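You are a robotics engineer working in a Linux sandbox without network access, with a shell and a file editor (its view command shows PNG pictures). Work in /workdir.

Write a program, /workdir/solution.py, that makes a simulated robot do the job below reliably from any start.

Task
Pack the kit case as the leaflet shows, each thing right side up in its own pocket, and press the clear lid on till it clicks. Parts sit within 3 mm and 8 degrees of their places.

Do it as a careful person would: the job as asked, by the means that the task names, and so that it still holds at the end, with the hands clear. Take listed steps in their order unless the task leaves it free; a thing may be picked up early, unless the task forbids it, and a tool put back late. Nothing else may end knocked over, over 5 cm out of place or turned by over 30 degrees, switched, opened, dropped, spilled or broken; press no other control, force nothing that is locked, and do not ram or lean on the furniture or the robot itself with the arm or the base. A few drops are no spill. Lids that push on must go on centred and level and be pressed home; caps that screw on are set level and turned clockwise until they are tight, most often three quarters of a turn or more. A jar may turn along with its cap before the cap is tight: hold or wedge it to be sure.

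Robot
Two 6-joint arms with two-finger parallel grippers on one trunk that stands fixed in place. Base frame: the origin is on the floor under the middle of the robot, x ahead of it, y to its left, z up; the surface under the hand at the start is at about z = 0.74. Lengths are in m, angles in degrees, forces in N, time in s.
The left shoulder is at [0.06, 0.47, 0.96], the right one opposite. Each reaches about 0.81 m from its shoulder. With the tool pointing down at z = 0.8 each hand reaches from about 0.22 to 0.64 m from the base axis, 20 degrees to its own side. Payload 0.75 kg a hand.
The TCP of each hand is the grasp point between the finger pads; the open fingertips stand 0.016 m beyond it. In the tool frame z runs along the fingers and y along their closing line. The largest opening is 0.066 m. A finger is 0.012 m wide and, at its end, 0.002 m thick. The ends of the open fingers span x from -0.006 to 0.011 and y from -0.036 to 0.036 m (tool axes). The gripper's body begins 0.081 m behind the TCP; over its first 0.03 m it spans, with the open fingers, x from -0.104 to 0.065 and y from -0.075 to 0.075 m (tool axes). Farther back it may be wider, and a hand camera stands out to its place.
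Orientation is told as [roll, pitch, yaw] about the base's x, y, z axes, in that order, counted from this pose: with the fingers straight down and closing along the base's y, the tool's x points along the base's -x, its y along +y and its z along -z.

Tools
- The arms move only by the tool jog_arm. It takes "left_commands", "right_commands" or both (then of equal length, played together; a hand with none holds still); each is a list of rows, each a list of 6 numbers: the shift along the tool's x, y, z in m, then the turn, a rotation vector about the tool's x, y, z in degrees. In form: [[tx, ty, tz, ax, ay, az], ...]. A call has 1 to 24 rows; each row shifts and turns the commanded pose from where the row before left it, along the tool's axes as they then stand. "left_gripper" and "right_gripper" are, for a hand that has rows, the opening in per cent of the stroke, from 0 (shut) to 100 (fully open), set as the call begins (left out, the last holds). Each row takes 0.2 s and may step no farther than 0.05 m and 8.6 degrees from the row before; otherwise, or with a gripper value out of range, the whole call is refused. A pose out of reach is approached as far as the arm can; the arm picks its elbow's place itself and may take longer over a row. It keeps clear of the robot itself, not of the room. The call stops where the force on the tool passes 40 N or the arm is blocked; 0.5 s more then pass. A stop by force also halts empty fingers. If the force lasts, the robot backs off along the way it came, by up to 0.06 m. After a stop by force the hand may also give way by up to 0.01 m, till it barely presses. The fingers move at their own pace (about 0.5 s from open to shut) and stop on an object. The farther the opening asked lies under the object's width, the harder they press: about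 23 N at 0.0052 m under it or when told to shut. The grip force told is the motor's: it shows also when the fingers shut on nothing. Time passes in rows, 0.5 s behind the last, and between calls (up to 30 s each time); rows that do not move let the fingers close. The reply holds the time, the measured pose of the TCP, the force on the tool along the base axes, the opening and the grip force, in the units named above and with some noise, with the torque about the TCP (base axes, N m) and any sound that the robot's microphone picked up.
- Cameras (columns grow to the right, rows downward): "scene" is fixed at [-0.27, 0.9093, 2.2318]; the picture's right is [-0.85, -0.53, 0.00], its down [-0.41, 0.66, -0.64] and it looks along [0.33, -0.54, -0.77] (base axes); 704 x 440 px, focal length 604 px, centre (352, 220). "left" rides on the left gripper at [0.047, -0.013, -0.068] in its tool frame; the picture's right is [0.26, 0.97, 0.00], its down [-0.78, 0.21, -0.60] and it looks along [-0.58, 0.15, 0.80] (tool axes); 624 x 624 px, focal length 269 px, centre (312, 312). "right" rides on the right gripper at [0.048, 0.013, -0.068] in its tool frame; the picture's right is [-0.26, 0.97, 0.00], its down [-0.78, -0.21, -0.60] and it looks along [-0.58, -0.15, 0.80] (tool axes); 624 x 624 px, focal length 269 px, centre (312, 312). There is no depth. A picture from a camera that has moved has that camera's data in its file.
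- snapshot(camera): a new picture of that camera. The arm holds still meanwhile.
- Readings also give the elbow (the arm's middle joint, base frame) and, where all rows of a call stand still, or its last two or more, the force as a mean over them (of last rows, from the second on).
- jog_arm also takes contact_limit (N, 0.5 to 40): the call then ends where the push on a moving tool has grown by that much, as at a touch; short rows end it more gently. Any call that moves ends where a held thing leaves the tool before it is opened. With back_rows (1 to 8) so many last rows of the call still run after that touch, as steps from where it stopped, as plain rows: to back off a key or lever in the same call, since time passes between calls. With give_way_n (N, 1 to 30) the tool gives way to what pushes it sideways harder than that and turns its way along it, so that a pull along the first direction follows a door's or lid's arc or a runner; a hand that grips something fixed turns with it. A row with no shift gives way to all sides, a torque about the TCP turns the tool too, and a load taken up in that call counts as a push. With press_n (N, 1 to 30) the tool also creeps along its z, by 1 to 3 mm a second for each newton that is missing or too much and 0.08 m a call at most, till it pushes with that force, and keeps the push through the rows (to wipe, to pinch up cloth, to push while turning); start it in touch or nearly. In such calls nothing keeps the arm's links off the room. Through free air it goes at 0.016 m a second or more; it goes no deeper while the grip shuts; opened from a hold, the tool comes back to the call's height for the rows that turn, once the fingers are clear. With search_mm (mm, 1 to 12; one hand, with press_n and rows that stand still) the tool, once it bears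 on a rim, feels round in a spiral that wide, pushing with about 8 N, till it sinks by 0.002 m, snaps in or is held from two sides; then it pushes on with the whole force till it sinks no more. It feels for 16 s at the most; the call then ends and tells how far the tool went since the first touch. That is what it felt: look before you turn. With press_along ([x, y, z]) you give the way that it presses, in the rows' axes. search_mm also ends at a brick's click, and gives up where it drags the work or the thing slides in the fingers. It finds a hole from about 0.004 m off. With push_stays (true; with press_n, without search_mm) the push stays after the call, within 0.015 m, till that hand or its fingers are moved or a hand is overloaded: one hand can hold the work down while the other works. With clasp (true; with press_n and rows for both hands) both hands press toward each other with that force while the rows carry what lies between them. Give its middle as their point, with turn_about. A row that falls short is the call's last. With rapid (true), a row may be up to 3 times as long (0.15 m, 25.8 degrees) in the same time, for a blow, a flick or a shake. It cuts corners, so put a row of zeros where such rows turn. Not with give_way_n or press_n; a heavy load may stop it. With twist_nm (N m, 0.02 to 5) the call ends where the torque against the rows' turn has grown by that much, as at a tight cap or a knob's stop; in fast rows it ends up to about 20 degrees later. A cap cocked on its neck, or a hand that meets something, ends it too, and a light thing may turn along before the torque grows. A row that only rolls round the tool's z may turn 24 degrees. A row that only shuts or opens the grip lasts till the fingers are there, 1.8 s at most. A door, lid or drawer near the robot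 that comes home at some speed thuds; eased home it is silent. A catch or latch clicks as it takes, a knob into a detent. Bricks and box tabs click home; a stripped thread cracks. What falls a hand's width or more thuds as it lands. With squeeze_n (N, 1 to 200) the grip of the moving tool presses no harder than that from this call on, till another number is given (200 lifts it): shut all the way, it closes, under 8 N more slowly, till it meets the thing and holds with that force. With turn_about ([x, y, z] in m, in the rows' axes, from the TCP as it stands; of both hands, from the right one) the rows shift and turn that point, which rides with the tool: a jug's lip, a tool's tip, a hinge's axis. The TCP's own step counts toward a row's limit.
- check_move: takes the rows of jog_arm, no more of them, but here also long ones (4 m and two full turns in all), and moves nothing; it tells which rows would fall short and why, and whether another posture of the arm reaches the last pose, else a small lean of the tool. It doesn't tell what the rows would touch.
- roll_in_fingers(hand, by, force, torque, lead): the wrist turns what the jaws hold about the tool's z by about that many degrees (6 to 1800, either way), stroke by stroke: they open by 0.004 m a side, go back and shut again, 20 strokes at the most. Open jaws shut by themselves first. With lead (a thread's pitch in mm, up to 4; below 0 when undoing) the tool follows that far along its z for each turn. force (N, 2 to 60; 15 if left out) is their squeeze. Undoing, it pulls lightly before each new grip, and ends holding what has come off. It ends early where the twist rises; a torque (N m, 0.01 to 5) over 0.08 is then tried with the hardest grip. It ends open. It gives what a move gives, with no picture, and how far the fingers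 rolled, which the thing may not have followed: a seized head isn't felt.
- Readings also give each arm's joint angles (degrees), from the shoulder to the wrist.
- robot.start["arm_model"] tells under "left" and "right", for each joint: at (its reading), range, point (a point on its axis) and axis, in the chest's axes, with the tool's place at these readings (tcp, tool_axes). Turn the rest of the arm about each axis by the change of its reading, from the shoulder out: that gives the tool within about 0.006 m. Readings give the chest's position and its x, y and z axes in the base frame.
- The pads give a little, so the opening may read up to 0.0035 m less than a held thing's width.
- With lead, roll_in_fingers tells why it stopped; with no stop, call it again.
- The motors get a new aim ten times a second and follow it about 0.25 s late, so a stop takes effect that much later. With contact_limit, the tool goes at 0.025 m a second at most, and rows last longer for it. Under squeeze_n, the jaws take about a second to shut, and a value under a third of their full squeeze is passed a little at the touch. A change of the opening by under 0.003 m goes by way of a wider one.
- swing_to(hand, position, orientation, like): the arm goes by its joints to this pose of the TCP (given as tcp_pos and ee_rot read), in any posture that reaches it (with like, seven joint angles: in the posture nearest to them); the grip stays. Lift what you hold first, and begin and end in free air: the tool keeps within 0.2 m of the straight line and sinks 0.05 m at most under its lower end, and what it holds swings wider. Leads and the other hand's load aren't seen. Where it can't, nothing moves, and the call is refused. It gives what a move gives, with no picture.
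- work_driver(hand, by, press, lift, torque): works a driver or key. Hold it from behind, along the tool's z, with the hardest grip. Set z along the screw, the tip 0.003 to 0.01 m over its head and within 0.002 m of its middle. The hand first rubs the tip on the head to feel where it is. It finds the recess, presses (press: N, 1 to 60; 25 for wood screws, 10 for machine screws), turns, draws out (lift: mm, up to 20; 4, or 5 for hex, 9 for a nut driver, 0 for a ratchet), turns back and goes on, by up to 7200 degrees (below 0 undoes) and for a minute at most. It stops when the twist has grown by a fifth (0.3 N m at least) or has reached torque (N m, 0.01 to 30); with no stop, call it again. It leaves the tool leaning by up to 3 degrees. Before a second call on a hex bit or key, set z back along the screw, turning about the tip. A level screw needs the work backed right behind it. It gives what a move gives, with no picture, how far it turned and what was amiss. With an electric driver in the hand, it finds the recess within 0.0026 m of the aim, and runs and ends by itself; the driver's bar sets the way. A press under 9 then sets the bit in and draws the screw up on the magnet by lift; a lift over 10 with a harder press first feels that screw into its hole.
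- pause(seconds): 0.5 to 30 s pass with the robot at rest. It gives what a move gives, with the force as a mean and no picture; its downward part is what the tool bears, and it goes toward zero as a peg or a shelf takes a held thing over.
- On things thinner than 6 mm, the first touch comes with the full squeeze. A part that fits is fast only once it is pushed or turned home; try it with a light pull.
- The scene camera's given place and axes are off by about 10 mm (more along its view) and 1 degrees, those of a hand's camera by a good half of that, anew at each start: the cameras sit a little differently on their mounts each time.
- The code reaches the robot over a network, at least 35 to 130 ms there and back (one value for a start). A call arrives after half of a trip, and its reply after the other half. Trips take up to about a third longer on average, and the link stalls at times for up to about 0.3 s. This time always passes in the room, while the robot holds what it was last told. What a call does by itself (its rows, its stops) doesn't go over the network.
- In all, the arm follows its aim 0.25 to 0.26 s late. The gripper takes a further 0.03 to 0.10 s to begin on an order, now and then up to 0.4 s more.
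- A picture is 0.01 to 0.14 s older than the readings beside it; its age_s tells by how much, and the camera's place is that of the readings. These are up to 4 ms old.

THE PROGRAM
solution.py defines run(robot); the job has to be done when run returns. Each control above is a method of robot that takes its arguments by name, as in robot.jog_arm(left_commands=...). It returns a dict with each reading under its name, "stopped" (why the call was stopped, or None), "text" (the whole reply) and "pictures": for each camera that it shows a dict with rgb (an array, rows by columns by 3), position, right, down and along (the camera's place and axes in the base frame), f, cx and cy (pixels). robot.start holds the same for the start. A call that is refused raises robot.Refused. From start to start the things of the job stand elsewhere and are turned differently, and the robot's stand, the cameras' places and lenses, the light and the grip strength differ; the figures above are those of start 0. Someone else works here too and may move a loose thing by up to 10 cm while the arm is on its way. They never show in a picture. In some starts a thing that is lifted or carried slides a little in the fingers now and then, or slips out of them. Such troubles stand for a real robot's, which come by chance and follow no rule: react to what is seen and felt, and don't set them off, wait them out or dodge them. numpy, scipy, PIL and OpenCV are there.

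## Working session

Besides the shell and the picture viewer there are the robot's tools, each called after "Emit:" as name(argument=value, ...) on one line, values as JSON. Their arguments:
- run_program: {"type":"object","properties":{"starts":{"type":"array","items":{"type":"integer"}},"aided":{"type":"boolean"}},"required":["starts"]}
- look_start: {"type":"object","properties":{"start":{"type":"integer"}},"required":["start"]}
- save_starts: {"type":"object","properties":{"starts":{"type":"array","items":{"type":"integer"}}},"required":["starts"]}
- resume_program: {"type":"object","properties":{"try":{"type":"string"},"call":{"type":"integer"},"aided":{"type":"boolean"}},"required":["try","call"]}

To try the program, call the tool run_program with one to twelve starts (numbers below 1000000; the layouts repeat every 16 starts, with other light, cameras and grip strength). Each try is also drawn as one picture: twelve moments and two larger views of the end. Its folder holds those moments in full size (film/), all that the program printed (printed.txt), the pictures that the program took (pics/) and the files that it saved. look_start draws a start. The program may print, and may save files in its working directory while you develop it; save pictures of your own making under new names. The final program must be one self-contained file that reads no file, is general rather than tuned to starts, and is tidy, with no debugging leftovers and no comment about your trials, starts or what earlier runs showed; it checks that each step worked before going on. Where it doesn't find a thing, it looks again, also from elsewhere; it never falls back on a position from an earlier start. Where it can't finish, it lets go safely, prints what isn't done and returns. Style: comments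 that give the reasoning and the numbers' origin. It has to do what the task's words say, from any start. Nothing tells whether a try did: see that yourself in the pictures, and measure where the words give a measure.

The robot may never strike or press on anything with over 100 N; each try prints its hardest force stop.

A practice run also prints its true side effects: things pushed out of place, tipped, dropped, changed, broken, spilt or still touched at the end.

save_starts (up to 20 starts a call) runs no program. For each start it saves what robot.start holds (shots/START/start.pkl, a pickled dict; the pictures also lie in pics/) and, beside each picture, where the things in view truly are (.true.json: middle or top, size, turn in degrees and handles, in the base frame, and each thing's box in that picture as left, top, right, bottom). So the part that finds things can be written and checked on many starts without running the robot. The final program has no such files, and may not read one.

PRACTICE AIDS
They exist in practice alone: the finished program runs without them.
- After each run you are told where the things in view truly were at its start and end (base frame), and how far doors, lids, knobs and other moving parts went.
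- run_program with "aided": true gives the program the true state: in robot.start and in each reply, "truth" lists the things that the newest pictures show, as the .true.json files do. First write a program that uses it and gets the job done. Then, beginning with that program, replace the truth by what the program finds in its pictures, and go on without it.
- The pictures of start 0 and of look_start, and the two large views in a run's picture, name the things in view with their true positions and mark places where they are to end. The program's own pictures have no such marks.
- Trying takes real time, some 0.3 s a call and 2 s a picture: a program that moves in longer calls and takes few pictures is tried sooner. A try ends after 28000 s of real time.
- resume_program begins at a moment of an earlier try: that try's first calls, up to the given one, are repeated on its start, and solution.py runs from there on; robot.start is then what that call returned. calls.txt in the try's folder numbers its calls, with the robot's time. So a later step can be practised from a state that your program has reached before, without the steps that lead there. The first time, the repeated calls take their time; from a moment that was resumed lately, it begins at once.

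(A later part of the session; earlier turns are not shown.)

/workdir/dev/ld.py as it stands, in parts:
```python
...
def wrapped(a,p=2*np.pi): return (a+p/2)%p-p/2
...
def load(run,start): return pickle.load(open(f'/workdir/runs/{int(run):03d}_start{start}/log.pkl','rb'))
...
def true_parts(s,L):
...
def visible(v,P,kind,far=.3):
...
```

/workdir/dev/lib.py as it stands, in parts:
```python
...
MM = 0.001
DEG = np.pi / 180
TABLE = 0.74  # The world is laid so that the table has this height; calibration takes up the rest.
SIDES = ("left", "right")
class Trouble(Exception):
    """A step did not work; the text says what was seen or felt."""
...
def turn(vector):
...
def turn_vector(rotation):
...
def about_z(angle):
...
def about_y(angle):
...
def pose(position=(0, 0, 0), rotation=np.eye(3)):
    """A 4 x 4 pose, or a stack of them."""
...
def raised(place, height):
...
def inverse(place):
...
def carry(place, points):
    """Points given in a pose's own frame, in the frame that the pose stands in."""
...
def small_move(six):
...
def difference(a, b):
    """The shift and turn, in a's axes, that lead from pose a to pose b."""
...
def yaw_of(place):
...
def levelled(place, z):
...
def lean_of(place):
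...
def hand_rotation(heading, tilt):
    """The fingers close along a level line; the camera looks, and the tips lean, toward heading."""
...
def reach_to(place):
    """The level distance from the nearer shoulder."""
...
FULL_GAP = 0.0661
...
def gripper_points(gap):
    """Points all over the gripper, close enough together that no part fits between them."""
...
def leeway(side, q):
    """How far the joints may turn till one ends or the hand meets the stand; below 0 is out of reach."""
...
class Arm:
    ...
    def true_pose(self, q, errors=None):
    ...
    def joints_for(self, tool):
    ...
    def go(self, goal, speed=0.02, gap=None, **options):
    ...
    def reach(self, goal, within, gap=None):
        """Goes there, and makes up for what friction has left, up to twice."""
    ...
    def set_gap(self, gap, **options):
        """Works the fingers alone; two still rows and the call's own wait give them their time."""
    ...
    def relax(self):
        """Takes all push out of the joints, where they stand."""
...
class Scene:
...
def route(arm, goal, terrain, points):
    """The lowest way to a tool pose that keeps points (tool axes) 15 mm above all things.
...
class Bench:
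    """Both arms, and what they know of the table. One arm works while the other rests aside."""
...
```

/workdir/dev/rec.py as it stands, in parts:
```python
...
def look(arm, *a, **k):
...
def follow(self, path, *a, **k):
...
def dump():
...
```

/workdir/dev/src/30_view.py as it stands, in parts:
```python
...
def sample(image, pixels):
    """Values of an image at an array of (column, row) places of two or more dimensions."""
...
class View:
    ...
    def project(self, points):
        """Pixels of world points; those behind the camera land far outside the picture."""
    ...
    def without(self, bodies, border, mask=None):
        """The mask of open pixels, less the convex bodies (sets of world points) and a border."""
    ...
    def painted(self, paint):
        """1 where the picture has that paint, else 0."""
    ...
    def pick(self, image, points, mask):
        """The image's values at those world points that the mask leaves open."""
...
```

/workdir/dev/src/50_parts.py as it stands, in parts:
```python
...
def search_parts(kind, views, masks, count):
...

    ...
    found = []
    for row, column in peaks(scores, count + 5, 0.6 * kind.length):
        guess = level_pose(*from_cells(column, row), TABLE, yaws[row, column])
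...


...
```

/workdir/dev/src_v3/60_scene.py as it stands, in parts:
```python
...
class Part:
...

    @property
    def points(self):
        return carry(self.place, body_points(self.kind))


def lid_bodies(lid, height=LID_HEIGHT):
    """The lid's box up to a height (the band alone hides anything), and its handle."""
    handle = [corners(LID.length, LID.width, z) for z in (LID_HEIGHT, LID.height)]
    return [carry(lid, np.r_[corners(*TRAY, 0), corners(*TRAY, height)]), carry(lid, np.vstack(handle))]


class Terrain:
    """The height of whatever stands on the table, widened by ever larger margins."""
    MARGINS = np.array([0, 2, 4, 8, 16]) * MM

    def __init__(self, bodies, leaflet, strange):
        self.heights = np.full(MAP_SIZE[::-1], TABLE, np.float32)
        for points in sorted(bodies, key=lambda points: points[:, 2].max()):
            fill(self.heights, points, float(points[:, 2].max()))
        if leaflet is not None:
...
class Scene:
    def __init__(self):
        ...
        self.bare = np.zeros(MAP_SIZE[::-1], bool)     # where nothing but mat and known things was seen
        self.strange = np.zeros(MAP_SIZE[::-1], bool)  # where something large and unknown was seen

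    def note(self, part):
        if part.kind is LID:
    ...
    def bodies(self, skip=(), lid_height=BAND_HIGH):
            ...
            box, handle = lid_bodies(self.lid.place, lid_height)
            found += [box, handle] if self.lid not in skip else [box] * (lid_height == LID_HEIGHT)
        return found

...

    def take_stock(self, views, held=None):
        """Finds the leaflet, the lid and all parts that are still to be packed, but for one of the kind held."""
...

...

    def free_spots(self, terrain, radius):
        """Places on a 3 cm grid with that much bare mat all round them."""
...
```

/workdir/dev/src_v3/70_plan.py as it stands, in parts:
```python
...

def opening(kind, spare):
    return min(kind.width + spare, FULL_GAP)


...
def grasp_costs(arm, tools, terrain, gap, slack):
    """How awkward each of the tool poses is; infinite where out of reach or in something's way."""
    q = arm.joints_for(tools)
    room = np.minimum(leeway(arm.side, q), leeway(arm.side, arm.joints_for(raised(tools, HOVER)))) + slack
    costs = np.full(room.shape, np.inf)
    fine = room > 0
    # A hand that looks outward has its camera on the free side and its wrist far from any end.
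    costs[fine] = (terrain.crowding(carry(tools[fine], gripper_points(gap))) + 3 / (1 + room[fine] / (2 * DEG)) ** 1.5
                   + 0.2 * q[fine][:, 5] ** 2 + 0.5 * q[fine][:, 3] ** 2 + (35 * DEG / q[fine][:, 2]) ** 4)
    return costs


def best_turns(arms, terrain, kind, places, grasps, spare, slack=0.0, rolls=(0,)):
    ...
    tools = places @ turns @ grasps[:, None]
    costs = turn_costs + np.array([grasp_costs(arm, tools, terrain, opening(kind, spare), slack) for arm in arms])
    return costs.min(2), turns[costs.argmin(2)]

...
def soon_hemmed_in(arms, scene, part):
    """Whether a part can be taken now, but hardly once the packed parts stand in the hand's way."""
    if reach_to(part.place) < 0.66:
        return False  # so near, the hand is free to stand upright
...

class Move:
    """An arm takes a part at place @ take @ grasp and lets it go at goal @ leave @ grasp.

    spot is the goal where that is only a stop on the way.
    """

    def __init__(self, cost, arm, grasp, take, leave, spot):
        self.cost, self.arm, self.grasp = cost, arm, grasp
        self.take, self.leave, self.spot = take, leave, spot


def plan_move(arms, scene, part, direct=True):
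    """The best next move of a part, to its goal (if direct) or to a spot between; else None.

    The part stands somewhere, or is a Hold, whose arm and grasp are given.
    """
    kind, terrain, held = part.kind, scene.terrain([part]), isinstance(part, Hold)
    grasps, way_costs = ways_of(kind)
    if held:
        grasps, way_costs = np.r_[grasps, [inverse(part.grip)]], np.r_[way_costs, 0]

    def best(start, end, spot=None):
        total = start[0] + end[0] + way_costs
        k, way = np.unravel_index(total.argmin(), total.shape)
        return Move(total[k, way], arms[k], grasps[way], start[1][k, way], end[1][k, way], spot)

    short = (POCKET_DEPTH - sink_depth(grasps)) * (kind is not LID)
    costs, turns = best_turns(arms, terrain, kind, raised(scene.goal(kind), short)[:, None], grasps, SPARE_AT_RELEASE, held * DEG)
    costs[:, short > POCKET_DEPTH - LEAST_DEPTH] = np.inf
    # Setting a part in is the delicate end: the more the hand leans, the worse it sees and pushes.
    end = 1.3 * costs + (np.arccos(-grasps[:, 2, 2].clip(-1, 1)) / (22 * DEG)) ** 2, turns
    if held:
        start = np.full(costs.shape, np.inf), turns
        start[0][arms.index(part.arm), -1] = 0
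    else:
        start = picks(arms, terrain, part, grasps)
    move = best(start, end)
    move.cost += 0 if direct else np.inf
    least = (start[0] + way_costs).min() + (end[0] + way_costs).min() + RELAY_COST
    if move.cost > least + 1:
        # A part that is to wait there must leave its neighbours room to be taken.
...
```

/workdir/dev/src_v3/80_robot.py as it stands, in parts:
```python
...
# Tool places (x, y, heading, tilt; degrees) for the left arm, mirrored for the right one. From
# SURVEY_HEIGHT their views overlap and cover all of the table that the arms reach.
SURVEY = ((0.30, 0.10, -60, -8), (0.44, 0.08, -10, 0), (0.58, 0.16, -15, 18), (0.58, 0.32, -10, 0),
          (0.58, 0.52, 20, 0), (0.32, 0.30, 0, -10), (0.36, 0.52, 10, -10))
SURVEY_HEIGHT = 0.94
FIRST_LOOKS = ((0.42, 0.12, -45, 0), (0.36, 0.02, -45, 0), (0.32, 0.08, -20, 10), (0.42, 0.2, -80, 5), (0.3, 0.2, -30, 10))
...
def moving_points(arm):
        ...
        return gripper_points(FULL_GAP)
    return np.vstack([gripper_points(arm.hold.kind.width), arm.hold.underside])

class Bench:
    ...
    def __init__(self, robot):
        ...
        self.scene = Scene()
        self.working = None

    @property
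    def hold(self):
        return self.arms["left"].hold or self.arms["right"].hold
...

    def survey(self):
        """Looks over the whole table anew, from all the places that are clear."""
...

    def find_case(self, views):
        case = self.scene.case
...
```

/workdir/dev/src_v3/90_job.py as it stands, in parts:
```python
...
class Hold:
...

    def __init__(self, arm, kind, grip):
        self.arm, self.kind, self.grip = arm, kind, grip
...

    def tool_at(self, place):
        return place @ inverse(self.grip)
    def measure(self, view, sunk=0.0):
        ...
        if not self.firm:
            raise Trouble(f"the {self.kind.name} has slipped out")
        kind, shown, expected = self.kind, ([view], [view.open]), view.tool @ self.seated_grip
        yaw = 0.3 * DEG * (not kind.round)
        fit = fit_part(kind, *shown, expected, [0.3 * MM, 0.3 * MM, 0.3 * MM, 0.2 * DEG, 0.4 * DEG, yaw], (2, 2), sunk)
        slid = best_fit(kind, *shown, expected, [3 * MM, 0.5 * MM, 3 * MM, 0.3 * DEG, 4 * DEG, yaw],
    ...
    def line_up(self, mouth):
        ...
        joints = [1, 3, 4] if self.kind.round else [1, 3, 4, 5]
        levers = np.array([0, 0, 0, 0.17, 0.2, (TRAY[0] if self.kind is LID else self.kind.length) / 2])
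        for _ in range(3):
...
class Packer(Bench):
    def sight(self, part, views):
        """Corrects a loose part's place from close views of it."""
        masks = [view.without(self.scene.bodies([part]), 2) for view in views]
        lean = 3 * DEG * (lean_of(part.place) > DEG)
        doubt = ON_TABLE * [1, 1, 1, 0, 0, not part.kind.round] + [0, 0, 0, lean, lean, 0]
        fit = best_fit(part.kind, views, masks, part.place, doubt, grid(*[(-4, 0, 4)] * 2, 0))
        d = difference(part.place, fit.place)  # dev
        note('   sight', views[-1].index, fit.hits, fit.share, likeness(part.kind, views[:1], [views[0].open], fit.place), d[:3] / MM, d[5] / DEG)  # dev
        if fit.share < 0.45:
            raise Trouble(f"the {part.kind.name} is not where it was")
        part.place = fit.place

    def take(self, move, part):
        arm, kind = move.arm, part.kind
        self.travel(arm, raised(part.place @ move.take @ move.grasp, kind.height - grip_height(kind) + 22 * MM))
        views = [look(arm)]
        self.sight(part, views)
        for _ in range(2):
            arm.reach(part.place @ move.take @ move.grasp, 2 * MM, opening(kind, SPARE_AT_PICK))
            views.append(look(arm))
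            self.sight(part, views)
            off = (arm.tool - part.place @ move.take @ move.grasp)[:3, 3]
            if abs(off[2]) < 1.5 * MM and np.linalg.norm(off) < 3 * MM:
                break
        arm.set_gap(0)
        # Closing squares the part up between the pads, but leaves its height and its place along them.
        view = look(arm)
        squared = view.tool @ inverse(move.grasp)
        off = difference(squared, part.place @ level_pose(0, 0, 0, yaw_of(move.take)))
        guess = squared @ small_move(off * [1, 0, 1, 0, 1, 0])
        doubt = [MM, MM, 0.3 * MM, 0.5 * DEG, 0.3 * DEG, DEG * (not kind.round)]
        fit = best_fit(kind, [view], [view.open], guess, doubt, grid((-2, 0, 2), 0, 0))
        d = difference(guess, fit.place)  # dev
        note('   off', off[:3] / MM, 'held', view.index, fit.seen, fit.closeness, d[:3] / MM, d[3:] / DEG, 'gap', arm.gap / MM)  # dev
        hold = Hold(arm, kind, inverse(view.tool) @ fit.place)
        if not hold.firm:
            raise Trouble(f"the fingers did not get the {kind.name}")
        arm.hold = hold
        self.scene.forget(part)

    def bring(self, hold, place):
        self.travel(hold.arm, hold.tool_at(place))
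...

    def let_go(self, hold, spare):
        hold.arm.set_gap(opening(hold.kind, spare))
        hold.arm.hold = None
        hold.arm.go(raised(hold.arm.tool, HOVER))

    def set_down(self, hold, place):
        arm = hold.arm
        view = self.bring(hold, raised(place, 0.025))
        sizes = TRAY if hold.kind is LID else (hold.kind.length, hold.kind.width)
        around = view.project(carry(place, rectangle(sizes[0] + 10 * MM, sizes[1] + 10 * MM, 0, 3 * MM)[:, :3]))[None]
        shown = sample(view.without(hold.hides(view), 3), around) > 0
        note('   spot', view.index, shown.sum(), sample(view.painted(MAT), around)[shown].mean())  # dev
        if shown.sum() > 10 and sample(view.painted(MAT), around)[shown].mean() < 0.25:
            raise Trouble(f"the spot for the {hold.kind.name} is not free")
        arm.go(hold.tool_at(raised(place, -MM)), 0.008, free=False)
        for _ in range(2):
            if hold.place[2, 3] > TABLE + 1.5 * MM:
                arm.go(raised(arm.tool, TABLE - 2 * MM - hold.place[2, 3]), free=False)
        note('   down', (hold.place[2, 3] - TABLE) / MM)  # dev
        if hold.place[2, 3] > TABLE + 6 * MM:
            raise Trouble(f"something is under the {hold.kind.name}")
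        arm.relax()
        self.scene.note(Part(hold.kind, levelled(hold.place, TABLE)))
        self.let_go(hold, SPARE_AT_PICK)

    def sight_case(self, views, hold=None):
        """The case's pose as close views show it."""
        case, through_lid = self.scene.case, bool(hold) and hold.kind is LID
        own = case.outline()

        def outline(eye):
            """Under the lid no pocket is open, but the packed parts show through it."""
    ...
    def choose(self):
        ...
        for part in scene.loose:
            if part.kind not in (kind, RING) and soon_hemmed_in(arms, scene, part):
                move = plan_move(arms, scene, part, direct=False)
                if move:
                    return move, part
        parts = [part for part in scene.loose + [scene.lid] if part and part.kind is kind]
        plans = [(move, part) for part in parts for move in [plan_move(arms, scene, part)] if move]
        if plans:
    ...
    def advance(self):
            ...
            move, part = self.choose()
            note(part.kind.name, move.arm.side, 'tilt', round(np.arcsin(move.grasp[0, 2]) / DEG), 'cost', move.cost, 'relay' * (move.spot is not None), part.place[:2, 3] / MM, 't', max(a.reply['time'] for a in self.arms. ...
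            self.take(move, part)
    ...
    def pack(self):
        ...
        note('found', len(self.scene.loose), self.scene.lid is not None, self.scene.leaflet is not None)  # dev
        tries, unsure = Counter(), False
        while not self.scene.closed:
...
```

```bash
cd /workdir/dev; cat > ed.py <<'E'
import os;os.chdir('/workdir/dev/src')
def sub(f,a,b,n=1):
    s=open(f).read(); assert s.count(a)>=1,(f,a); assert n!=1 or s.count(a)==1,(f,a,s.count(a)); open(f,'w').write(s.replace(a,b))
def between(f,a,b,new):
    s=open(f).read(); i=s.index(a); j=s.index(b,i) if b else len(s); open(f,'w').write(s[:i]+new+s[j:])
E
python - <<'E'
from ed import *
f='60_scene.py'
sub(f,'''    @property
    def points(self):
        return carry(self.place, body_points(self.kind))
''','''    @property
    def points(self):
        return carry(self.place, body_points(self.kind))

    @property
    def upright(self):
        return lean_of(self.place) < 12 * DEG

    @property
    def fallen(self):
        return not self.upright or self.place[2, 3] > TABLE + 5 * MM


def rim_bodies(place, sizes, width, low, high):
    """The four bars that run just inside the outline of a rectangle."""
    line = corners(sizes[0] - width, sizes[1] - width, 0)
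    block = grid(*[np.array([-0.5, 0.5]) * width / MM] * 2, (low / MM, high / MM))
    return [carry(place, np.r_[a + block, b + block]) for a, b in zip(line, np.roll(line, 1, 0))]
''')
sub(f,'''        self.strange = np.zeros(MAP_SIZE[::-1], bool)  # where something large and unknown was seen
''','''        self.strange = np.zeros(MAP_SIZE[::-1], bool)  # where something large and unknown was seen
        self.ground = None                             # where a part may come to lie, as first seen
''')
sub(f,'''            found += [box, handle] if self.lid not in skip else [box] * (lid_height == LID_HEIGHT)
''','''            found += [box, handle] if self.lid not in skip else [box] * (lid_height == LID_HEIGHT and not self.lid.fallen)
''')
between(f,'    def take_stock(','    def free_spots(','''    def missing(self, kind):
        """How many of a kind are neither packed nor known to be somewhere."""
        if kind is LID:
            return int(self.lid is None)
        return (sum(pocket.kind is kind and not pocket.filled for pocket in self.case.pockets) + (kind is RING)
                - sum(part.kind is kind for part in self.loose))

    def take_stock(self, views, held=None):
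        """Finds the leaflet, the lid and all parts that stand on the table, but for one of the kind held."""
        self.loose, self.lid = [], None
        for pocket in self.case.pockets:
            if pocket.tried:
                self.check_pocket(pocket, views)
        masks = [view.without(self.bodies() + [self.case_body()], 2) for view in views]

        def explain(bodies):
            masks[:] = [view.without(bodies, 2, mask) for view, mask in zip(views, masks)]

        if self.leaflet is None:
            self.leaflet = search_leaflet(views, masks)
        if self.leaflet is not None:
            explain([leaflet_points(self.leaflet)])
        lid = held is not LID and search_lid(views, masks)
        if lid:
            self.lid = Part(LID, levelled(lid.place, TABLE))
            explain(lid_bodies(self.lid.place, BAND_HIGH))
        for kind in SEARCH_ORDER:
            if self.missing(kind) > (kind is held):
                parts = [Part(kind, place) for place in search_parts(kind, views, masks, self.missing(kind) - (kind is held))]
                self.loose += parts
                explain([part.points for part in parts])
        note('   stock', [(k.name, self.missing(k)) for k in SEARCH_ORDER + (LID,) if self.missing(k)])  # dev
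        mat, weight = mosaic(views, masks, [view.painted(MAT) for view in views], TABLE)
        known = np.zeros(MAP_SIZE[::-1], np.uint8)
        for points in self.bodies() + [self.case_body()]:
            fill(known, points, 1)
        known = cv2.dilate(known, disc(8 * MM)) > 0
        self.bare = known | ((mat > 0.4) & (weight > 0.01))
        self.strange = cv2.morphologyEx((~self.bare & (weight > 0.01)).astype(np.uint8), cv2.MORPH_OPEN, disc(12 * MM)) > 0
        if self.ground is None:
            self.ground = cv2.dilate(cv2.morphologyEx(self.bare.astype(np.uint8), cv2.MORPH_OPEN, disc(15 * MM)), disc(20 * MM))

    def traces(self, kind, view):
        """1 where a view shows a paint of that kind which no known thing accounts for, else 0."""
        case = self.case
        known = {DARK: rim_bodies(case.place, TRAY, 4 * MM, TABLE - FOAM_TOP, 0)
                 + [carry(case.place, pocket.outline()[:, :3]) for pocket in case.pockets]}
        for part in self.loose + [Part(pocket.kind, self.seat(pocket)) for pocket in case.pockets if pocket.filled]:
            known.setdefault(part.kind.paints, []).append(part.points)
        if self.lid is not None:
            known[DARK] += lid_bodies(self.lid.place)
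        if self.leaflet is not None:
            known[paint()] = [leaflet_points(self.leaflet)]
        image = view.painted(kind.paints)
        for paints, bodies in known.items():
            image *= np.maximum(view.without(bodies, 2), 1 - view.painted(paints))
        return image

''')
f='70_plan.py'
sub(f,'''def opening(kind, spare):
    return min(kind.width + spare, FULL_GAP)
''','''def span(kind, grasp):
    """The size of a part between the fingers."""
    return kind.sizes[np.abs(grasp[:3, 1]).argmax()]


def opening(kind, grasp, spare):
    return min(span(kind, grasp) + spare, FULL_GAP)
''')
sub(f,'opening(kind, spare), slack)','opening(kind, grasps[0], spare), slack)')
sub(f,'''    q = arm.joints_for(tools)
    room = np.minimum(leeway(arm.side, q), leeway(arm.side, arm.joints_for(raised(tools, HOVER)))) + slack
    costs = np.full(room.shape, np.inf)
    fine = room > 0
    # A hand that looks outward has its camera on the free side and its wrist far from any end.
    costs[fine] = (terrain.crowding(carry(tools[fine], gripper_points(gap))) + 3 / (1 + room[fine] / (2 * DEG)) ** 1.5
                   + 0.2 * q[fine][:, 5] ** 2 + 0.5 * q[fine][:, 3] ** 2 + (35 * DEG / q[fine][:, 2]) ** 4)
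    return costs
''','''    costs = np.full(tools.shape[:-2], np.inf)
    fine = tools[..., 2, 2] < -0.5  # leaning farther, the housing meets the table
    q = arm.joints_for(tools[fine])
    room = np.minimum(leeway(arm.side, q), leeway(arm.side, arm.joints_for(raised(tools[fine], HOVER)))) + slack
    fine[fine], q, room = room > 0, q[room > 0], room[room > 0]
    # A hand that looks outward has its camera on the free side and its wrist far from any end.
    costs[fine] = (terrain.crowding(carry(tools[fine], gripper_points(gap))) + 3 / (1 + room / (2 * DEG)) ** 1.5
                   + 0.2 * q[:, 5] ** 2 + 0.5 * q[:, 3] ** 2 + (35 * DEG / q[:, 2]) ** 4)
    return costs
''')
sub(f,'''    if reach_to(part.place) < 0.66:''','''    if reach_to(part.place) < 0.66 or not part.upright:''')
between(f,'class Move:','def plan_move','''class Move:
    """An arm takes a part at place @ take @ grasp and lets it go at goal @ leave @ grasp.

    spot is the goal where that is only a stop on the way; spare is how wide the fingers come down.
    """

    def __init__(self, cost, arm, grasp, take, leave, spot, spare=SPARE_AT_PICK):
        self.cost, self.arm, self.grasp = cost, arm, grasp
        self.take, self.leave, self.spot, self.spare = take, leave, spot, spare


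def all_ways(kind):
    """Grasps on the middle of a part from all round: a set for each of its sizes that the fingers span."""
    around = about_y(np.arange(0, 360, 10) * DEG)
    around = np.r_[around, about_z(np.pi) @ around]
    across = [(kind.width, (0, 0, 0)), (kind.height, (90, 0, 0))] + [(kind.length, (0, 0, 90))] * (not kind.round)
    # 3 mm short of the middle, the fingertips clear the table even beside the thinnest part.
    return [pose([0, 0, kind.height / 2], turn(np.multiply(way, DEG)) @ around) @ pose(-PAD - [0, 0, 3 * MM])
            for size, way in across if size + SPARE_AT_PICK <= FULL_GAP]


def plan_righting(arms, scene, part):
    """The first of the moves that stand a fallen part up again; else None.

    The hand leans from -40 to 55 degrees, so a move can turn a part by a quarter about the line
    that the fingers close on. Worth is what it still takes from a place to get the part upright.
    """
    kind, terrain, held = part.kind, scene.terrain([part]), isinstance(part, Hold)
    ways = [inverse(part.grip)[None]] * held + all_ways(kind)
    grasps = np.concatenate(ways)
    spots = scene.free_spots(terrain, (np.hypot(*TRAY) if kind is LID else kind.sizes.max()) / 2 + 25 * MM)
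    spots = [spot for spot in spots if 0.25 < reach_to(pose([*spot, TABLE])) < 0.55]
    places = np.array([round_middle(kind, [*spot, TABLE + np.abs(stance[2]) @ kind.sizes / 2], about_z(yaw * DEG) @ stance)
                       for spot in spots[::len(spots) // 14 + 1] for stance in stances(kind) for yaw in range(0, 360, 45)])
    if not len(places):
        return None
    costs = np.array([[np.concatenate([grasp_costs(arm, place @ way, terrain, opening(kind, way[0], SPARE_AT_PICK), 0)
                                       for way in ways]) for arm in arms] for place in places])
    costs += (grasps[:, :3, 2] @ places[:, 2, :3].T + 1).T[:, None]  # the less lean, the better
    worth = np.where(places[:, 2, 2] > 0.5, 0, np.inf)
    for _ in range(3):
        onward = (costs + worth[:, None, None]).min(0)
        worth = np.minimum(worth, (costs + onward).min((1, 2)) + 3 * RELAY_COST)
    ends = costs + worth[:, None, None]
    for spare in (SPARE_AT_PICK, SPARE_AT_PICK / 2):
        if held:
            start, turns = np.full(ends.shape[1:], np.inf), np.tile(np.eye(4), ends.shape[1:] + (1, 1))
            start[arms.index(part.arm), 0] = 0
        else:
            start, turns = (np.concatenate(column, 1) for column in
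                            zip(*(best_turns(arms, terrain, kind, part.place, way, spare) for way in ways)))
        total = start + ends
        end, k, way = np.unravel_index(total.argmin(), total.shape)
        if np.isfinite(total.min()):
            note('   righting', spare / MM, start[k, way], costs[end, k, way], worth[end], 'to lean', lean_of(places[end]) / DEG, 'tilt', np.arcsin((places[end] @ grasps[way])[2, 0]) / DEG, 'span', span(kind, grasps[way]) / MM)  # dev
            return Move(total.min(), arms[k], grasps[way], turns[k, way], np.eye(4), places[end], spare)
    return None


''')
sub(f,'''    kind, terrain, held = part.kind, scene.terrain([part]), isinstance(part, Hold)
    grasps, way_costs = ways_of(kind)
''','''    if not part.upright:
        return plan_righting(arms, scene, part)
    kind, terrain, held = part.kind, scene.terrain([part]), isinstance(part, Hold)
    grasps, way_costs = ways_of(kind)
''')
f='80_robot.py'
between(f,'SURVEY = (','SURVEY_HEIGHT','''SURVEY = ((0.58, 0.10, -55, 20), (0.56, 0.28, -65, -15), (0.58, 0.40, -55, -20), (0.54, 0.53, -10, -25),
          (0.38, 0.18, -15, -25), (0.43, 0.09, 30, -25), (0.38, 0.54, 10, -25), (0.39, 0.45, -20, -25))
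''') if False else None
s=open(f).read();i=s.index('SURVEY = (');j=s.index('SURVEY_HEIGHT = ')
open(f,'w').write(s[:i]+'''SURVEY = ((0.58, 0.10, -55, 20), (0.56, 0.28, -65, -15), (0.58, 0.40, -55, -20), (0.54, 0.53, -10, -25),
          (0.38, 0.18, -15, -25), (0.43, 0.09, 30, -25), (0.38, 0.54, 10, -25), (0.39, 0.45, -20, -25))
'''+s[j:])
sub(f,'gripper_points(arm.hold.kind.width), arm.hold.underside','gripper_points(arm.hold.span), arm.hold.extent')
sub(f,'''        self.working = None

    @property''','''        self.working = None
        self.draw = np.random.default_rng(1).uniform  # so that no two searches look from the same places

    @property''')
between(f,'    def survey(self):','    def find_case(','''    def can_look_from(self, arm, tools, terrain):
        return (leeway(arm.side, arm.joints_for(tools)) > 0) & (terrain.headroom(carry(tools, moving_points(arm))) > 10 * MM)

    def survey(self):
        """Looks over the whole table anew, from all the places that are clear."""
        views, terrain = [], self.scene.terrain()
        for arm in sorted(self.arms.values(), key=lambda arm: arm is not self.working):
            for place in SURVEY:
                height = SURVEY_HEIGHT + 0.06 * bool(arm.hold and arm.hold.kind is LID)
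                tools = np.array([mirrored(arm, place + self.draw(-1, 1, 4) * [0.015, 0.015, 10, 0], height) for _ in range(8)])
                for tool in tools[self.can_look_from(arm, tools, terrain)][:1]:
                    self.travel(arm, tool)
                    view = look(arm)
                    view.open = view.without(arm.hold.hides(view) if arm.hold else [], 4)
                    views.append(view)
        self.find_case(views)
        self.scene.take_stock(views, self.hold and self.hold.kind)
        for kind in SEARCH_ORDER + (LID,):
            if self.hold is None and kind is not RING and self.scene.missing(kind) > 0:
                self.hunt(kind, views)

    def hunt(self, kind, views):
        """Has a close look at whatever may be a part of that kind that does not stand on the table."""
        scene = self.scene

        def traces(views):
            return [scene.traces(kind, view) for view in views]

        for lead in leads(kind, views, traces(views), scene.ground, 4):
            near = self.look_round(lead) if scene.missing(kind) > 0 else []
            around = np.zeros_like(scene.ground)
            fill(around, lead + circle(0.035, 0)[:, :3], 1)
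            for closer in leads(kind, near, traces(near), around, 1) if len(near) > 1 else []:
                place = search_fallen(kind, near, traces(near), closer - [0, 0, (LID.height - HANDLE.height) / 2 * (kind is LID)])
                if place is not None:
                    scene.note(Part(kind, place))

    def look_round(self, point):
        """Close views of a point from as many sides as the nearer arm can reach."""
        arm = self.arms["left" if point[1] > 0 else "right"]
        views, terrain, count = [], self.scene.terrain(), 600
        tools = pose(rotation=hand_rotation(self.draw(-180, 180, count) * DEG, self.draw(-30, 35, count) * DEG))
        cameras = tools @ arm.read_mount
        eyes = point + np.c_[self.draw(-0.11, 0.11, (count, 2)), self.draw(0.14, 0.18, count)]
        tools[:, :3, 3] = eyes - cameras[:, :3, 3]
        rays = ((point - eyes)[:, None] @ cameras[:, :3, :3])[:, 0]
        across, down = (rays[:, :2] / rays[:, 2:]).T
        # The fingers hide the picture's lower half, and the picture ends 1.16 focal lengths from its middle.
        good = np.flatnonzero((np.abs(across) < 0.6) & (down < -0.4) & (down > -0.8) & (rays[:, 2] > 0)
                              & self.can_look_from(arm, tools, terrain))
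        for azimuth in np.arange(4) * 90 * DEG if len(good) else []:
            wanted = point + [0.09 * np.cos(azimuth), 0.09 * np.sin(azimuth), 0.15]
            turning = np.abs(arm.joints_for(tools[good]) - arm.joints).max(1)
            self.travel(arm, tools[good[(np.linalg.norm(eyes[good] - wanted, axis=1) + 0.01 * turning).argmin()]])
            views.append(look(arm))
        return views

''')
sub(f,'count = [], self.scene.terrain(), 600','count = [], self.scene.terrain(), 8000')
sub(f,'''        good = np.flatnonzero((np.abs(across) < 0.6) & (down < -0.4) & (down > -0.8) & (rays[:, 2] > 0)
                              & self.can_look_from(arm, tools, terrain))
''','''        good = np.flatnonzero((np.abs(across) < 0.6) & (down < -0.4) & (down > -0.8) & (rays[:, 2] > 0))
        good = good[self.can_look_from(arm, tools[good], terrain)]
''')
f='90_job.py'
between(f,'    def __init__(self, arm, kind, grip):','    def tool_at','''    def __init__(self, arm, part, grip):
        self.arm, self.kind, self.upright, self.grip = arm, part.kind, part.upright, grip
        self.span = span(part.kind, inverse(grip))
        self.seated_grip = grip  # as it was when the part last came to rest in the fingers
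        self.bad = False         # whether this grasp has failed to set the part in

    @property
    def place(self):
        return self.arm.tool @ self.grip

    @property
    def firm(self):
        """Whether the fingers stand as far apart as the part is wide; the pads give 1.5 mm."""
        return abs(self.arm.gap + 1.5 * MM - self.span) < 4 * MM

    @property
    def sizes(self):
        return np.r_[TRAY, LID_HEIGHT] if self.kind is LID else self.kind.sizes

    @property
    def extent(self):
        """Points all through the box that it fills, in tool axes."""
        steps = [np.linspace(0, size, int(size / 0.02) + 2) / MM for size in self.sizes]
        return carry(self.grip, grid(*steps) - self.sizes * [0.5, 0.5, 0])

    def hides(self, view):
        place = view.tool @ self.grip
        if self.kind is LID:
            return lid_bodies(place)[1:] + rim_bodies(place, TRAY, LID_WALL, BAND_LOW, BAND_HIGH)
        return [carry(place, body_points(self.kind))]

''')
sub(f,'''            raise Trouble(f"the {self.kind.name} has slipped out")
''','''            raise Trouble(f"the {self.kind.name} has slipped out")
        if not self.upright:
            return  # it is only being set down, and will be looked at there
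''')
sub(f,"(TRAY[0] if self.kind is LID else self.kind.length) / 2])","self.sizes[0] / 2])")
between(f,'    def sight(self, part, views):','    def bring(','''    def sight(self, part, views):
        """Corrects a loose part's place from close views of it, and makes sure of its top."""
        kind, axes = part.kind, part.place[:3, :3]
        masks = [view.without([] if part.fallen else self.scene.bodies([part]), 2) for view in views]
        lean = 3 * DEG * (lean_of(part.place) > DEG)
        doubt = np.r_[ON_TABLE[:3] @ np.abs(axes), [lean, lean, ON_TABLE[5]] @ np.abs(axes) * [1, 1, not kind.round]]
        fit = best_fit(kind, views, masks, part.place, doubt, grid(*[(-4, 0, 4)] * 2, 0) @ axes)
        top = likeness(kind, views, [view.open for view in views], fit.place)
        d = difference(part.place, fit.place)  # dev
        note('   sight', views[-1].index, fit.hits, fit.share, top, d[:3] / MM, d[3:] / DEG)  # dev
        if fit.share < 0.45 or (top is not None and top < 0.3 and part.upright):
            raise Trouble(f"the {kind.name} is not as it was")
        part.place = fit.place

    def take(self, move, part):
        arm, kind = move.arm, part.kind

        def wanted():
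            return part.place @ move.take @ move.grasp

        self.travel(arm, raised(wanted(), part.points[:, 2].max() - carry(wanted(), [PAD])[0, 2] + 22 * MM))
        views = [look(arm)]
        self.sight(part, views)
        for _ in range(2):
            arm.reach(wanted(), 2 * MM, opening(kind, move.grasp, move.spare))
            views.append(look(arm))
            self.sight(part, views)
            off = (arm.tool - wanted())[:3, 3]
            if abs(off[2]) < 1.5 * MM and np.linalg.norm(off) < 3 * MM:
                break
        arm.set_gap(0)
        # Closing squares the part up between the pads, but leaves its place along them.
        view = look(arm)
        guess = view.tool @ small_move(difference(view.tool, wanted()) * [1, 0, 1, 0, 1, 0]) @ inverse(move.grasp)
        doubt = [MM, MM, 0.3 * MM, 0.5 * DEG, 0.3 * DEG, DEG * (not kind.round)]
        fit = best_fit(kind, [view], [view.open], guess, doubt, grid((-2, 0, 2), 0, 0))
        d = difference(guess, fit.place)  # dev
        note('   off', off[:3] / MM, 'held', view.index, fit.seen, fit.closeness, d[:3] / MM, d[3:] / DEG, 'gap', arm.gap / MM)  # dev
        hold = Hold(arm, part, inverse(view.tool) @ fit.place)
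        if not hold.firm:
            raise Trouble(f"the fingers did not get the {kind.name}")
        arm.hold = hold
        self.scene.forget(part)

''')
between(f,'    def let_go(','    def sight_case(','''    def let_go(self, hold, spare):
        hold.arm.set_gap(min(hold.span + spare, FULL_GAP))
        hold.arm.hold = None
        hold.arm.go(raised(hold.arm.tool, HOVER))

    def set_down(self, hold, place):
        arm, kind = hold.arm, hold.kind
        view = self.bring(hold, raised(place, 0.025))
        if hold.upright:
            around = carry(place, rectangle(*hold.sizes[:2] + 10 * MM, 0, 3 * MM)[:, :3])
            mat = view.pick(view.painted(MAT), around, view.without(hold.hides(view), 3))
            note('   spot', view.index, len(mat), mat.mean())  # dev
            if len(mat) > 10 and mat.mean() < 0.25:
                raise Trouble(f"the spot for the {kind.name} is not free")

        def off():
            return middle_of(kind, hold.place) - middle_of(kind, place)

        arm.go(hold.tool_at(raised(place, -MM)), 0.008, free=False)
        for _ in range(2):
            if off()[2] > 1.5 * MM:
                arm.go(raised(arm.tool, -2 * MM - off()[2]), free=False)
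        note('   down', off() / MM, difference(place, hold.place)[3:] / DEG)  # dev
        if off()[2] > 6 * MM:
            raise Trouble(f"something is under the {kind.name}")
        arm.relax()
        turned = about_z(turn_vector((hold.place @ inverse(place))[:3, :3])[2]) @ place[:3, :3]
        self.scene.note(Part(kind, round_middle(kind, middle_of(kind, place) + off() * [1, 1, 0], turned)))
        self.let_go(hold, SPARE_AT_PICK)

''')
sub(f,'''            if part.kind not in (kind, RING) and soon_hemmed_in(arms, scene, part):
                move = plan_move(arms, scene, part, direct=False)
''','''            if part.fallen or (part.kind not in (kind, RING) and soon_hemmed_in(arms, scene, part)):
                move = plan_move(arms, scene, part, direct=part.kind is kind)
''')
sub(f,'''        parts = [part for part in scene.loose + [scene.lid] if part and part.kind is kind]
        plans = [(move, part) for part in parts for move''','''        parts = [part for part in scene.loose + [scene.lid] if part and part.kind is kind]
        plans = [(move, part) for part in parts for move''')
sub(f,"'tilt', round(np.arcsin(move.grasp[0, 2]) / DEG),","'tilt', round(np.arcsin((part.place @ move.take @ move.grasp)[2, 0]) / DEG), 'lean', round(lean_of(part.place) / DEG),")
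between(f,'        tries, unsure = Counter(), False',None,'''        moves, troubles, unsure = Counter(), Counter(), False
        while not self.scene.closed:
            step = sum(pocket.filled for pocket in self.scene.case.pockets)
            moves[step] += 1
            try:
                if unsure:
                    self.back_off()
                    self.survey()
                    unsure = False
                self.advance()
            except Trouble as trouble:
                note('TROUBLE', trouble)  # dev
                dump()  # dev
                troubles[step] += 1
                unsure = True
                if troubles[step] > 6:
                    raise
            if moves[step] > 20:
                raise Trouble("the work does not get on")
''')
f='70_plan.py'
sub(f,'''    if reach_to(part.place) < 0.66 or not part.upright:''','''    if reach_to(part.place) < 0.66:''')
E
sh mk.sh dev/rec.py dev/e8.py; cat t33.py
```

```text
from ld import *
from ld import _A
# offline dry run of survey + planner on recorded calibrations
lib.note=lambda *a:None
from t15 import matcol
import os
def scene_of(s,run=12):
    f=f'/tmp/scene{s}.pkl'
    L=load(run,s);V=[view(L,i) for i in range(len(L['views'])) if i<40];col=matcol(L,V)
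    for v in V:v.arm.mat_colour=col[v.arm.side]
    arms=[[v.arm for v in V if v.arm.side==side][0] for side in SIDES]
    sc=Scene();sc.case.place=L['case']
    if os.path.exists(f): 
        d=pickle.load(open(f,'rb'));lid,sc.leaflet,sc.bare,sc.strange=d[:4];sc.loose=[Part(KN[n],P) for n,P in d[4]];sc.lid=Part(LID,lid)
    else:
        sc.take_stock([v for v in V if v.d['tag']=='survey' or v.index%3==0])
        T=true_parts(s,L);print(s,len(sc.loose),'worst',max(min(np.linalg.norm(p.place[:2,3]-Q[:2,3]) for p in sc.loose if p.kind is k) for k,Q in T)*1e3)
        pickle.dump((sc.lid.place,sc.leaflet,sc.bare,sc.strange,[(p.kind.name,p.place) for p in sc.loose]),open(f,'wb'))
    return sc,arms
if __name__=='__main__':
  for s in map(int,sys.argv[1:]):
    sc,arms=scene_of(s);t=time.time();out=''
    P=Packer.__new__(Packer);P.scene=sc;P.arms={a.side:a for a in arms}
    for _ in range(40):
        try: m,p=P.choose()
        except Trouble as e: out+=' '+str(e);break
        kind=p.kind;sc.forget(p)
        h=Hold(m.arm,kind,inverse(m.grasp));m2=plan_move(arms,sc,h,kind is sc.next_kind)
        out+=' %s:%s%d/%.0f%s%s'%(kind.name[:3],m.arm.side[0],round(np.arcsin(m.grasp[0,2])/DEG),m.cost,'>' if m2.spot is not None else '','!'*((m.spot is None)!=(m2.spot is None)))
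        if m2.spot is not None: p.place=m2.spot;sc.note(p)
        elif kind is LID: break
        else: sc.next_pocket(kind).filled=True
    print(s,out,'t%.0f'%(time.time()-t))
```

```bash
cd /workdir/dev; cat > t42.py <<'E'
from ld import *
import os
# regression: first stock on recorded runs
for f in sorted(glob.glob('/workdir/runs/%s_start*'%sys.argv[1])):
    L=pickle.load(open(f+'/log.pkl','rb'));s=int(f.split('start')[1]);t=time.time()
    idx=[i for i,d in enumerate(L['views'][:45]) if d['tag']=='calibrate' or (d['tag']=='sight' and i%3==0 and len(sys.argv)<3)]
    V=[view(L,i) for i in idx];sc=Scene();sc.case.place=L['case'];sc.take_stock(V)
    T=true_parts(s,L)
    e=[(round(min([np.linalg.norm(p.place[:2,3]-Q[:2,3]) for p in sc.loose if p.kind is k]+[.999])*1e3,1),k.name) for k,Q in T]
    y=[abs(wrapped(yaw_of(p.place)-yaw_of(Q),np.pi))/DEG for k,Q in T for p in sc.loose if p.kind is k and k in BOXES]
    print(s,len(V),len(sc.loose),sc.lid is not None,np.abs(sc.leaflet-L['leaflet']).max().round(3),max(e),'yaw %.1f'%max(y),[k.name for k in SEARCH_ORDER if sc.missing(k)],'%.1fs'%(time.time()-t))
E
python t42.py '02[12]'; python - <<'E'
from ld import *
L=load(22,61);V=[view(L,i) for i in range(50,64)];sc=Scene();sc.case.place=L['views'][64]['state']['case'];sc.case.pockets[0].tried=True;sc.take_stock(V)
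print([(p.place[:2,3]*1e3,yaw_of(p.place)/DEG) for p in sc.loose if p.kind is BROWN],sc.case.pockets[0].filled)
E
```

```text
48 22 17 True 0.0 (np.float64(1.2), 'tenting leg') yaw 0.3 [] 11.6s
53 21 17 True 0.0 (np.float64(0.8), 'knob') yaw 0.3 [] 10.6s
62 22 17 True 0.0 (np.float64(1.7), 'tenting leg') yaw 0.5 [] 10.4s
49 22 16 True 0.0 (np.float64(130.1), 'knob') yaw 0.4 ['knob'] 11.0s
50 22 17 True 0.0 (np.float64(3.1), 'brown switch box') yaw 0.8 [] 10.7s
51 22 17 True 0.0 (np.float64(2.1), 'ball') yaw 0.1 [] 10.4s
52 22 17 True 0.0 (np.float64(2.3), 'controller pack') yaw 0.8 [] 11.1s
54 22 17 True 0.0 (np.float64(3.0), 'brown switch box') yaw 1.1 [] 10.8s
55 22 17 True 0.0 (np.float64(1.8), 'knob') yaw 0.2 [] 10.7s
56 22 15 True 0.0 (999.0, 'knob') yaw 0.9 ['knob'] 10.6s
57 22 16 True 0.0 (np.float64(199.0), 'knob') yaw 0.8 ['knob'] 10.6s
58 21 17 True 0.0 (np.float64(3.8), 'tenting leg') yaw 1.0 [] 10.2s
60 21 17 True 0.035 (np.float64(3.0), 'blue switch box') yaw 0.7 [] 10.4s
61 21 17 True 0.0 (np.float64(1.0), 'knob') yaw 0.4 [] 10.3s
63 22 17 True 0.0 (np.float64(3.5), 'tenting leg') yaw 0.7 [] 10.7s
[(array([ 297.99, -623.62]), np.float64(68.07563167185599))] True
```

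```bash
cd /workdir/dev; cat > t43.py <<'E'
from ld import *
ims=[]
def hsv(v,X):
    b=cv2.GaussianBlur(v.rgb*(MAT_TINT/v.arm.mat_colour).astype(np.float32),(3,3),.6);h=cv2.cvtColor(b,cv2.COLOR_RGB2HSV)
    return sample(h,v.project(X)[None])[0]
for s in (49,56,57,54,63):
  L=load(22,s);V=[view(L,i) for i,d in enumerate(L['views'][:45]) if d['tag']=='calibrate' or (d['tag']=='sight' and i%3==0)]
  chart,_=mosaic(V,[v.open for v in V],[v.painted(KNOB.top) for v in V],TABLE+.022)
  for k,P in true_parts(s,L):
    if k is KNOB:
        sh=steep_views(V,[v.open for v in V],P[:3,3]+[0,0,.022]);f=fit_part(k,*sh,P,ON_TABLE*[1,1,1,1,1,0],(5,3,2,2));Q=f.place
        c=to_cells(Q[:3,3]).round().astype(int)
        print(s,len(sh[0]),round(f.share,2),round(likeness(k,*sh,Q),2),chart[c[1]-4:c[1]+5,c[0]-4:c[0]+5].mean().round(2))
        for v in sh[0]:
            if visible(v,Q,k):
                print('     ',np.median(hsv(v,carry(Q,circle(.0079,.022,24)[:,:3])),axis=0),np.median(hsv(v,carry(Q,circle(.0035,.022,24)[:,:3])),axis=0),round(likeness(k,[v],[v.open],Q) or -1,2))
E
python t43.py
```

```text
49 13 0.91 1.0 0.55
      [45.78  0.56  1.01] [115.86   0.07   0.34] 1.0
      [45.88  0.69  1.14] [200.23   0.09   0.39] 1.0
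      [201.2    0.05   1.41] [37.87  0.1   0.65] 1.0
      [48.26  0.62  1.3 ] [205.76   0.07   0.39] 1.0
49 11 0.9 0.99 0.52
      [44.25  0.61  0.69] [191.94   0.08   0.31] 0.97
      [73.47  0.13  1.38] [38.42  0.05  0.56] 1.0
56 12 0.89 0.99 0.6
      [61.57  0.48  1.62] [291.49   0.05   0.5 ] 1.0
      [45.86  0.67  1.46] [213.79   0.08   0.4 ] 1.0
      [44.61  0.67  1.1 ] [212.08   0.07   0.36] 1.0
      [44.43  0.65  1.04] [210.34   0.09   0.34] 1.0
      [45.11  0.61  1.28] [136.41   0.05   0.38] 1.0
      [44.9   0.66  1.23] [203.82   0.07   0.37] 1.0
      [42.74  0.68  0.89] [210.91   0.09   0.34] 0.98
56 12 0.92 1.0 0.59
      [44.81  0.62  1.42] [156.44   0.06   0.44] 1.0
      [42.5   0.63  0.84] [183.73   0.07   0.32] 1.0
      [43.45  0.6   0.97] [178.66   0.06   0.33] 1.0
      [63.7   0.32  1.63] [150.19   0.04   0.55] 1.0
      [43.49  0.59  0.87] [109.69   0.08   0.32] 0.98
      [43.    0.63  0.81] [188.32   0.07   0.3 ] 1.0
      [41.83  0.67  0.81] [213.64   0.09   0.31] 1.0
57 11 0.9 1.0 0.63
      [43.86  0.65  1.3 ] [145.34   0.04   0.36] 1.0
      [44.16  0.68  1.43] [203.74   0.05   0.39] 1.0
57 12 0.92 1.0 0.6
      [41.63  0.62  0.98] [80.05  0.07  0.34] 1.0
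      [43.65  0.72  1.17] [197.58   0.05   0.38] 1.0
      [44.13  0.67  1.36] [205.7    0.05   0.37] 1.0
      [44.28  0.69  1.57] [205.85   0.05   0.42] 1.0
      [44.28  0.69  1.54] [203.79   0.05   0.42] 1.0
      [41.94  0.7   1.02] [201.27   0.03   0.35] 1.0
54 15 0.85 0.96 0.61
      [57.82  0.55  1.34] [100.2    0.05   0.46] 1.0
      [45.83  0.63  1.23] [113.6    0.05   0.36] 1.0
      [68.8   0.43  1.44] [220.13   0.02   0.5 ] 0.67
      [48.42  0.66  1.32] [207.19   0.03   0.36] 1.0
      [45.26  0.61  1.  ] [103.12   0.07   0.33] 1.0
      [58.37  0.55  1.35] [222.34   0.03   0.46] 1.0
      [53.27  0.51  1.44] [201.95   0.06   0.42] 1.0
      [42.14  0.54  0.81] [47.08  0.15  0.34] 0.98
      [45.24  0.65  1.39] [202.86   0.08   0.42] 1.0
54 11 0.9 0.97 0.56
      [43.7   0.49  0.81] [37.56  0.35  0.36] 0.96
      [43.01  0.67  0.81] [193.85   0.04   0.3 ] 1.0
      [43.11  0.6   0.76] [40.09  0.19  0.3 ] 0.94
      [44.29  0.66  0.92] [193.3    0.05   0.34] 1.0
      [42.17  0.51  0.72] [34.5   0.28  0.31] 0.89
      [44.24  0.62  1.03] [166.43   0.05   0.34] 1.0
      [42.54  0.59  0.82] [77.23  0.11  0.31] 0.99
      [42.74  0.62  0.9 ] [191.23   0.08   0.34] 1.0
63 14 0.82 1.0 0.61
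      [45.18  0.56  1.13] [87.7   0.12  0.36] 1.0
      [60.89  0.37  1.31] [204.32   0.02   0.45] 1.0
      [61.1   0.35  1.31] [179.14   0.02   0.48] 1.0
63 14 0.86 0.99 0.63
      [61.2   0.33  1.31] [114.99   0.02   0.51] 1.0
      [44.71  0.52  0.92] [47.87  0.19  0.34] 1.0
      [45.62  0.62  1.18] [185.17   0.07   0.38] 1.0
      [61.05  0.36  1.31] [206.8    0.02   0.46] 1.0
      [43.7   0.55  0.72] [81.3   0.12  0.29] 0.95
```

```bash
cd /workdir/dev; sed -i 's/peaks(scores, count + 5, 0.6/peaks(scores, count + 24, 0.6/' src/50_parts.py; cat > e13.py <<'E'

# ---- development only: drops parts on purpose
DROP = dict(p=0.3, done=set(), rng=None, kinds=None)
_travel = Bench.travel
def travel(self, arm, goal):
    hold = arm.hold
    if DROP['rng'] is None: DROP['rng'] = np.random.default_rng(int(arm.robot.start['left_tcp_pos'][2] * 1e4) + SEED)
    rng = DROP['rng']; step = sum(k.filled for k in self.scene.case.pockets)
    if hold and sys._getframe(1).f_code.co_name == 'bring' and step not in DROP['done'] and hold.kind is self.scene.next_kind:
        DROP['done'].add(step)
        if rng.random() < CHANCE.get(hold.kind.name, CHANCE['any']):
            path = route(arm, goal, self.scene.terrain(), moving_points(arm)); z = arm.true_pose(np.array(path))[:, 2, 3]
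            ok = np.flatnonzero(z > min(z.max() - 0.015, z[0] + 0.03))
            arm.follow(path[:rng.choice(ok) + 1])
            terrain = self.scene.terrain()
            for _ in range(50 * (hold.kind not in (LID, BALL, TIN, SEAT))):
                a = rng.uniform(0, 6.3); mid = middle_of(hold.kind, hold.place) + [0, 0, .008]
                tool = hold.tool_at(round_middle(hold.kind, mid, turn(np.r_[np.cos(a), np.sin(a), 0] * rng.uniform(20, 55) * DEG) @ hold.place[:3, :3]))
                if leeway(arm.side, arm.joints_for(tool)) > 3 * DEG and terrain.headroom(carry(tool, moving_points(arm))) > 0.003 and np.abs(arm.joints_for(tool) - arm.joints).max() < 1.3:
                    arm.go(tool); break
            note('DROP', hold.kind.name, middle_of(hold.kind, hold.place) / MM, lean_of(hold.place) / DEG)
            arm.set_gap(hold.span + 0.004); arm.set_gap(0)
            raise Trouble('dropped on purpose')
    _travel(self, arm, goal)
Bench.travel = travel
E
cat > cfg.py <<'E'
SEED, CHANCE = 0, {'any': 0.35, 'lid': 0, 'ball': 0.1}
E
cd ..; sh dev/mk.sh dev/rec.py dev/cfg.py dev/e13.py dev/e8.py; cd dev; python t42.py '022' | cut -c1-110
```

```text
49 22 17 True 0.0 (np.float64(1.1), 'tenting leg') yaw 0.4 [] 12.5s
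50 22 17 True 0.0 (np.float64(3.1), 'brown switch box') yaw 0.8 [] 11.8s
51 22 17 True 0.0 (np.float64(2.1), 'ball') yaw 0.1 [] 11.7s
52 22 17 True 0.0 (np.float64(2.3), 'controller pack') yaw 0.8 [] 12.1s
54 22 17 True 0.0 (np.float64(3.0), 'brown switch box') yaw 1.1 [] 14.3s
55 22 17 True 0.0 (np.float64(1.8), 'knob') yaw 0.2 [] 11.7s
56 22 17 True 0.0 (np.float64(3.7), 'cable tin') yaw 0.9 [] 11.5s
57 22 17 True 0.0 (np.float64(4.2), 'brown switch box') yaw 0.8 [] 11.6s
58 21 17 True 0.0 (np.float64(3.8), 'tenting leg') yaw 1.0 [] 11.4s
60 21 17 True 0.035 (np.float64(3.0), 'blue switch box') yaw 0.7 [] 10.8s
61 21 17 True 0.0 (np.float64(1.0), 'knob') yaw 0.4 [] 11.5s
63 22 17 True 0.0 (np.float64(3.5), 'tenting leg') yaw 0.7 [] 12.1s
```

```bash
cd /workdir/dev; cat > t44.py <<'E'
from ld import *
lib.note=lambda *a:print(*[np.round(x,2) if isinstance(x,(np.ndarray,float)) else x for x in a])
for s in (54,60):
    L=load(22,s);V=[view(L,i) for i in range(125,139)];st=L['views'][125]['state']
    arms=[[v.arm for v in V if v.arm.side==side][0] for side in SIDES]
    sc=Scene();sc.case.place=st['case']
    for p,f in zip(sc.case.pockets,st['filled']):p.tried=f
    sc.take_stock(V);t=time.time()
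    tr=[sc.traces(KNOB,v) for v in V];t1=time.time();ld=leads(KNOB,V,tr,sc.ground,4);print(ld,t1-t,time.time()-t1)
    near,_=steep_views(V,V,ld[0]);t=time.time()
    P=search_fallen(KNOB,near,[sc.traces(KNOB,v) for v in near],ld[0]);print(P,time.time()-t)
    part=Part(KNOB,P);sc.note(part);t=time.time();m=plan_move(arms,sc,part);print(m.cost,m.arm.side,(P@m.take@m.grasp),m.spot,time.time()-t)
E
python t44.py
```

```text
   stock [('knob', 1)]
[array([ 0.5 , -0.06,  0.77]), array([ 0.47, -0.65,  0.75]), array([0.82, 0.38, 0.8 ]), array([0.86, 0.39, 0.77])] 1.4779744148254395 1.6115264892578125
   fallen knob [125, 126, 127, 132, 133, 134, 135, 137] [500. -60. 774.] [498.71 -59.47 773.39] lean 91.78 close 0.6 cover 1 top None merit 0.51
[[-0.03 -0.25  0.97  0.49]
 [-0.01  0.97  0.25 -0.06]
 [-1.    0.   -0.03  0.77]
 [ 0.    0.    0.    1.  ]] 0.9334976673126221Traceback (most recent call last):
  File "/workdir/dev/t44.py", line 12, in <module>
    part=Part(KNOB,P);sc.note(part);t=time.time();m=plan_move(arms,sc,part);print(m.cost,m.arm.side,(P@m.take@m.grasp),m.spot,time.time()-t)
                                                    ~~~~~~~~~^^^^^^^^^^^^^^
  File "/workdir/dev/lib.py", line 1399, in plan_move
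    return plan_righting(arms, scene, part)
  File "/workdir/dev/lib.py", line 1362, in plan_righting
    ways = [inverse(part.grip)[None]] * held + all_ways(kind)
                    ^^^^^^^^^
AttributeError: 'Part' object has no attribute 'grip'
```

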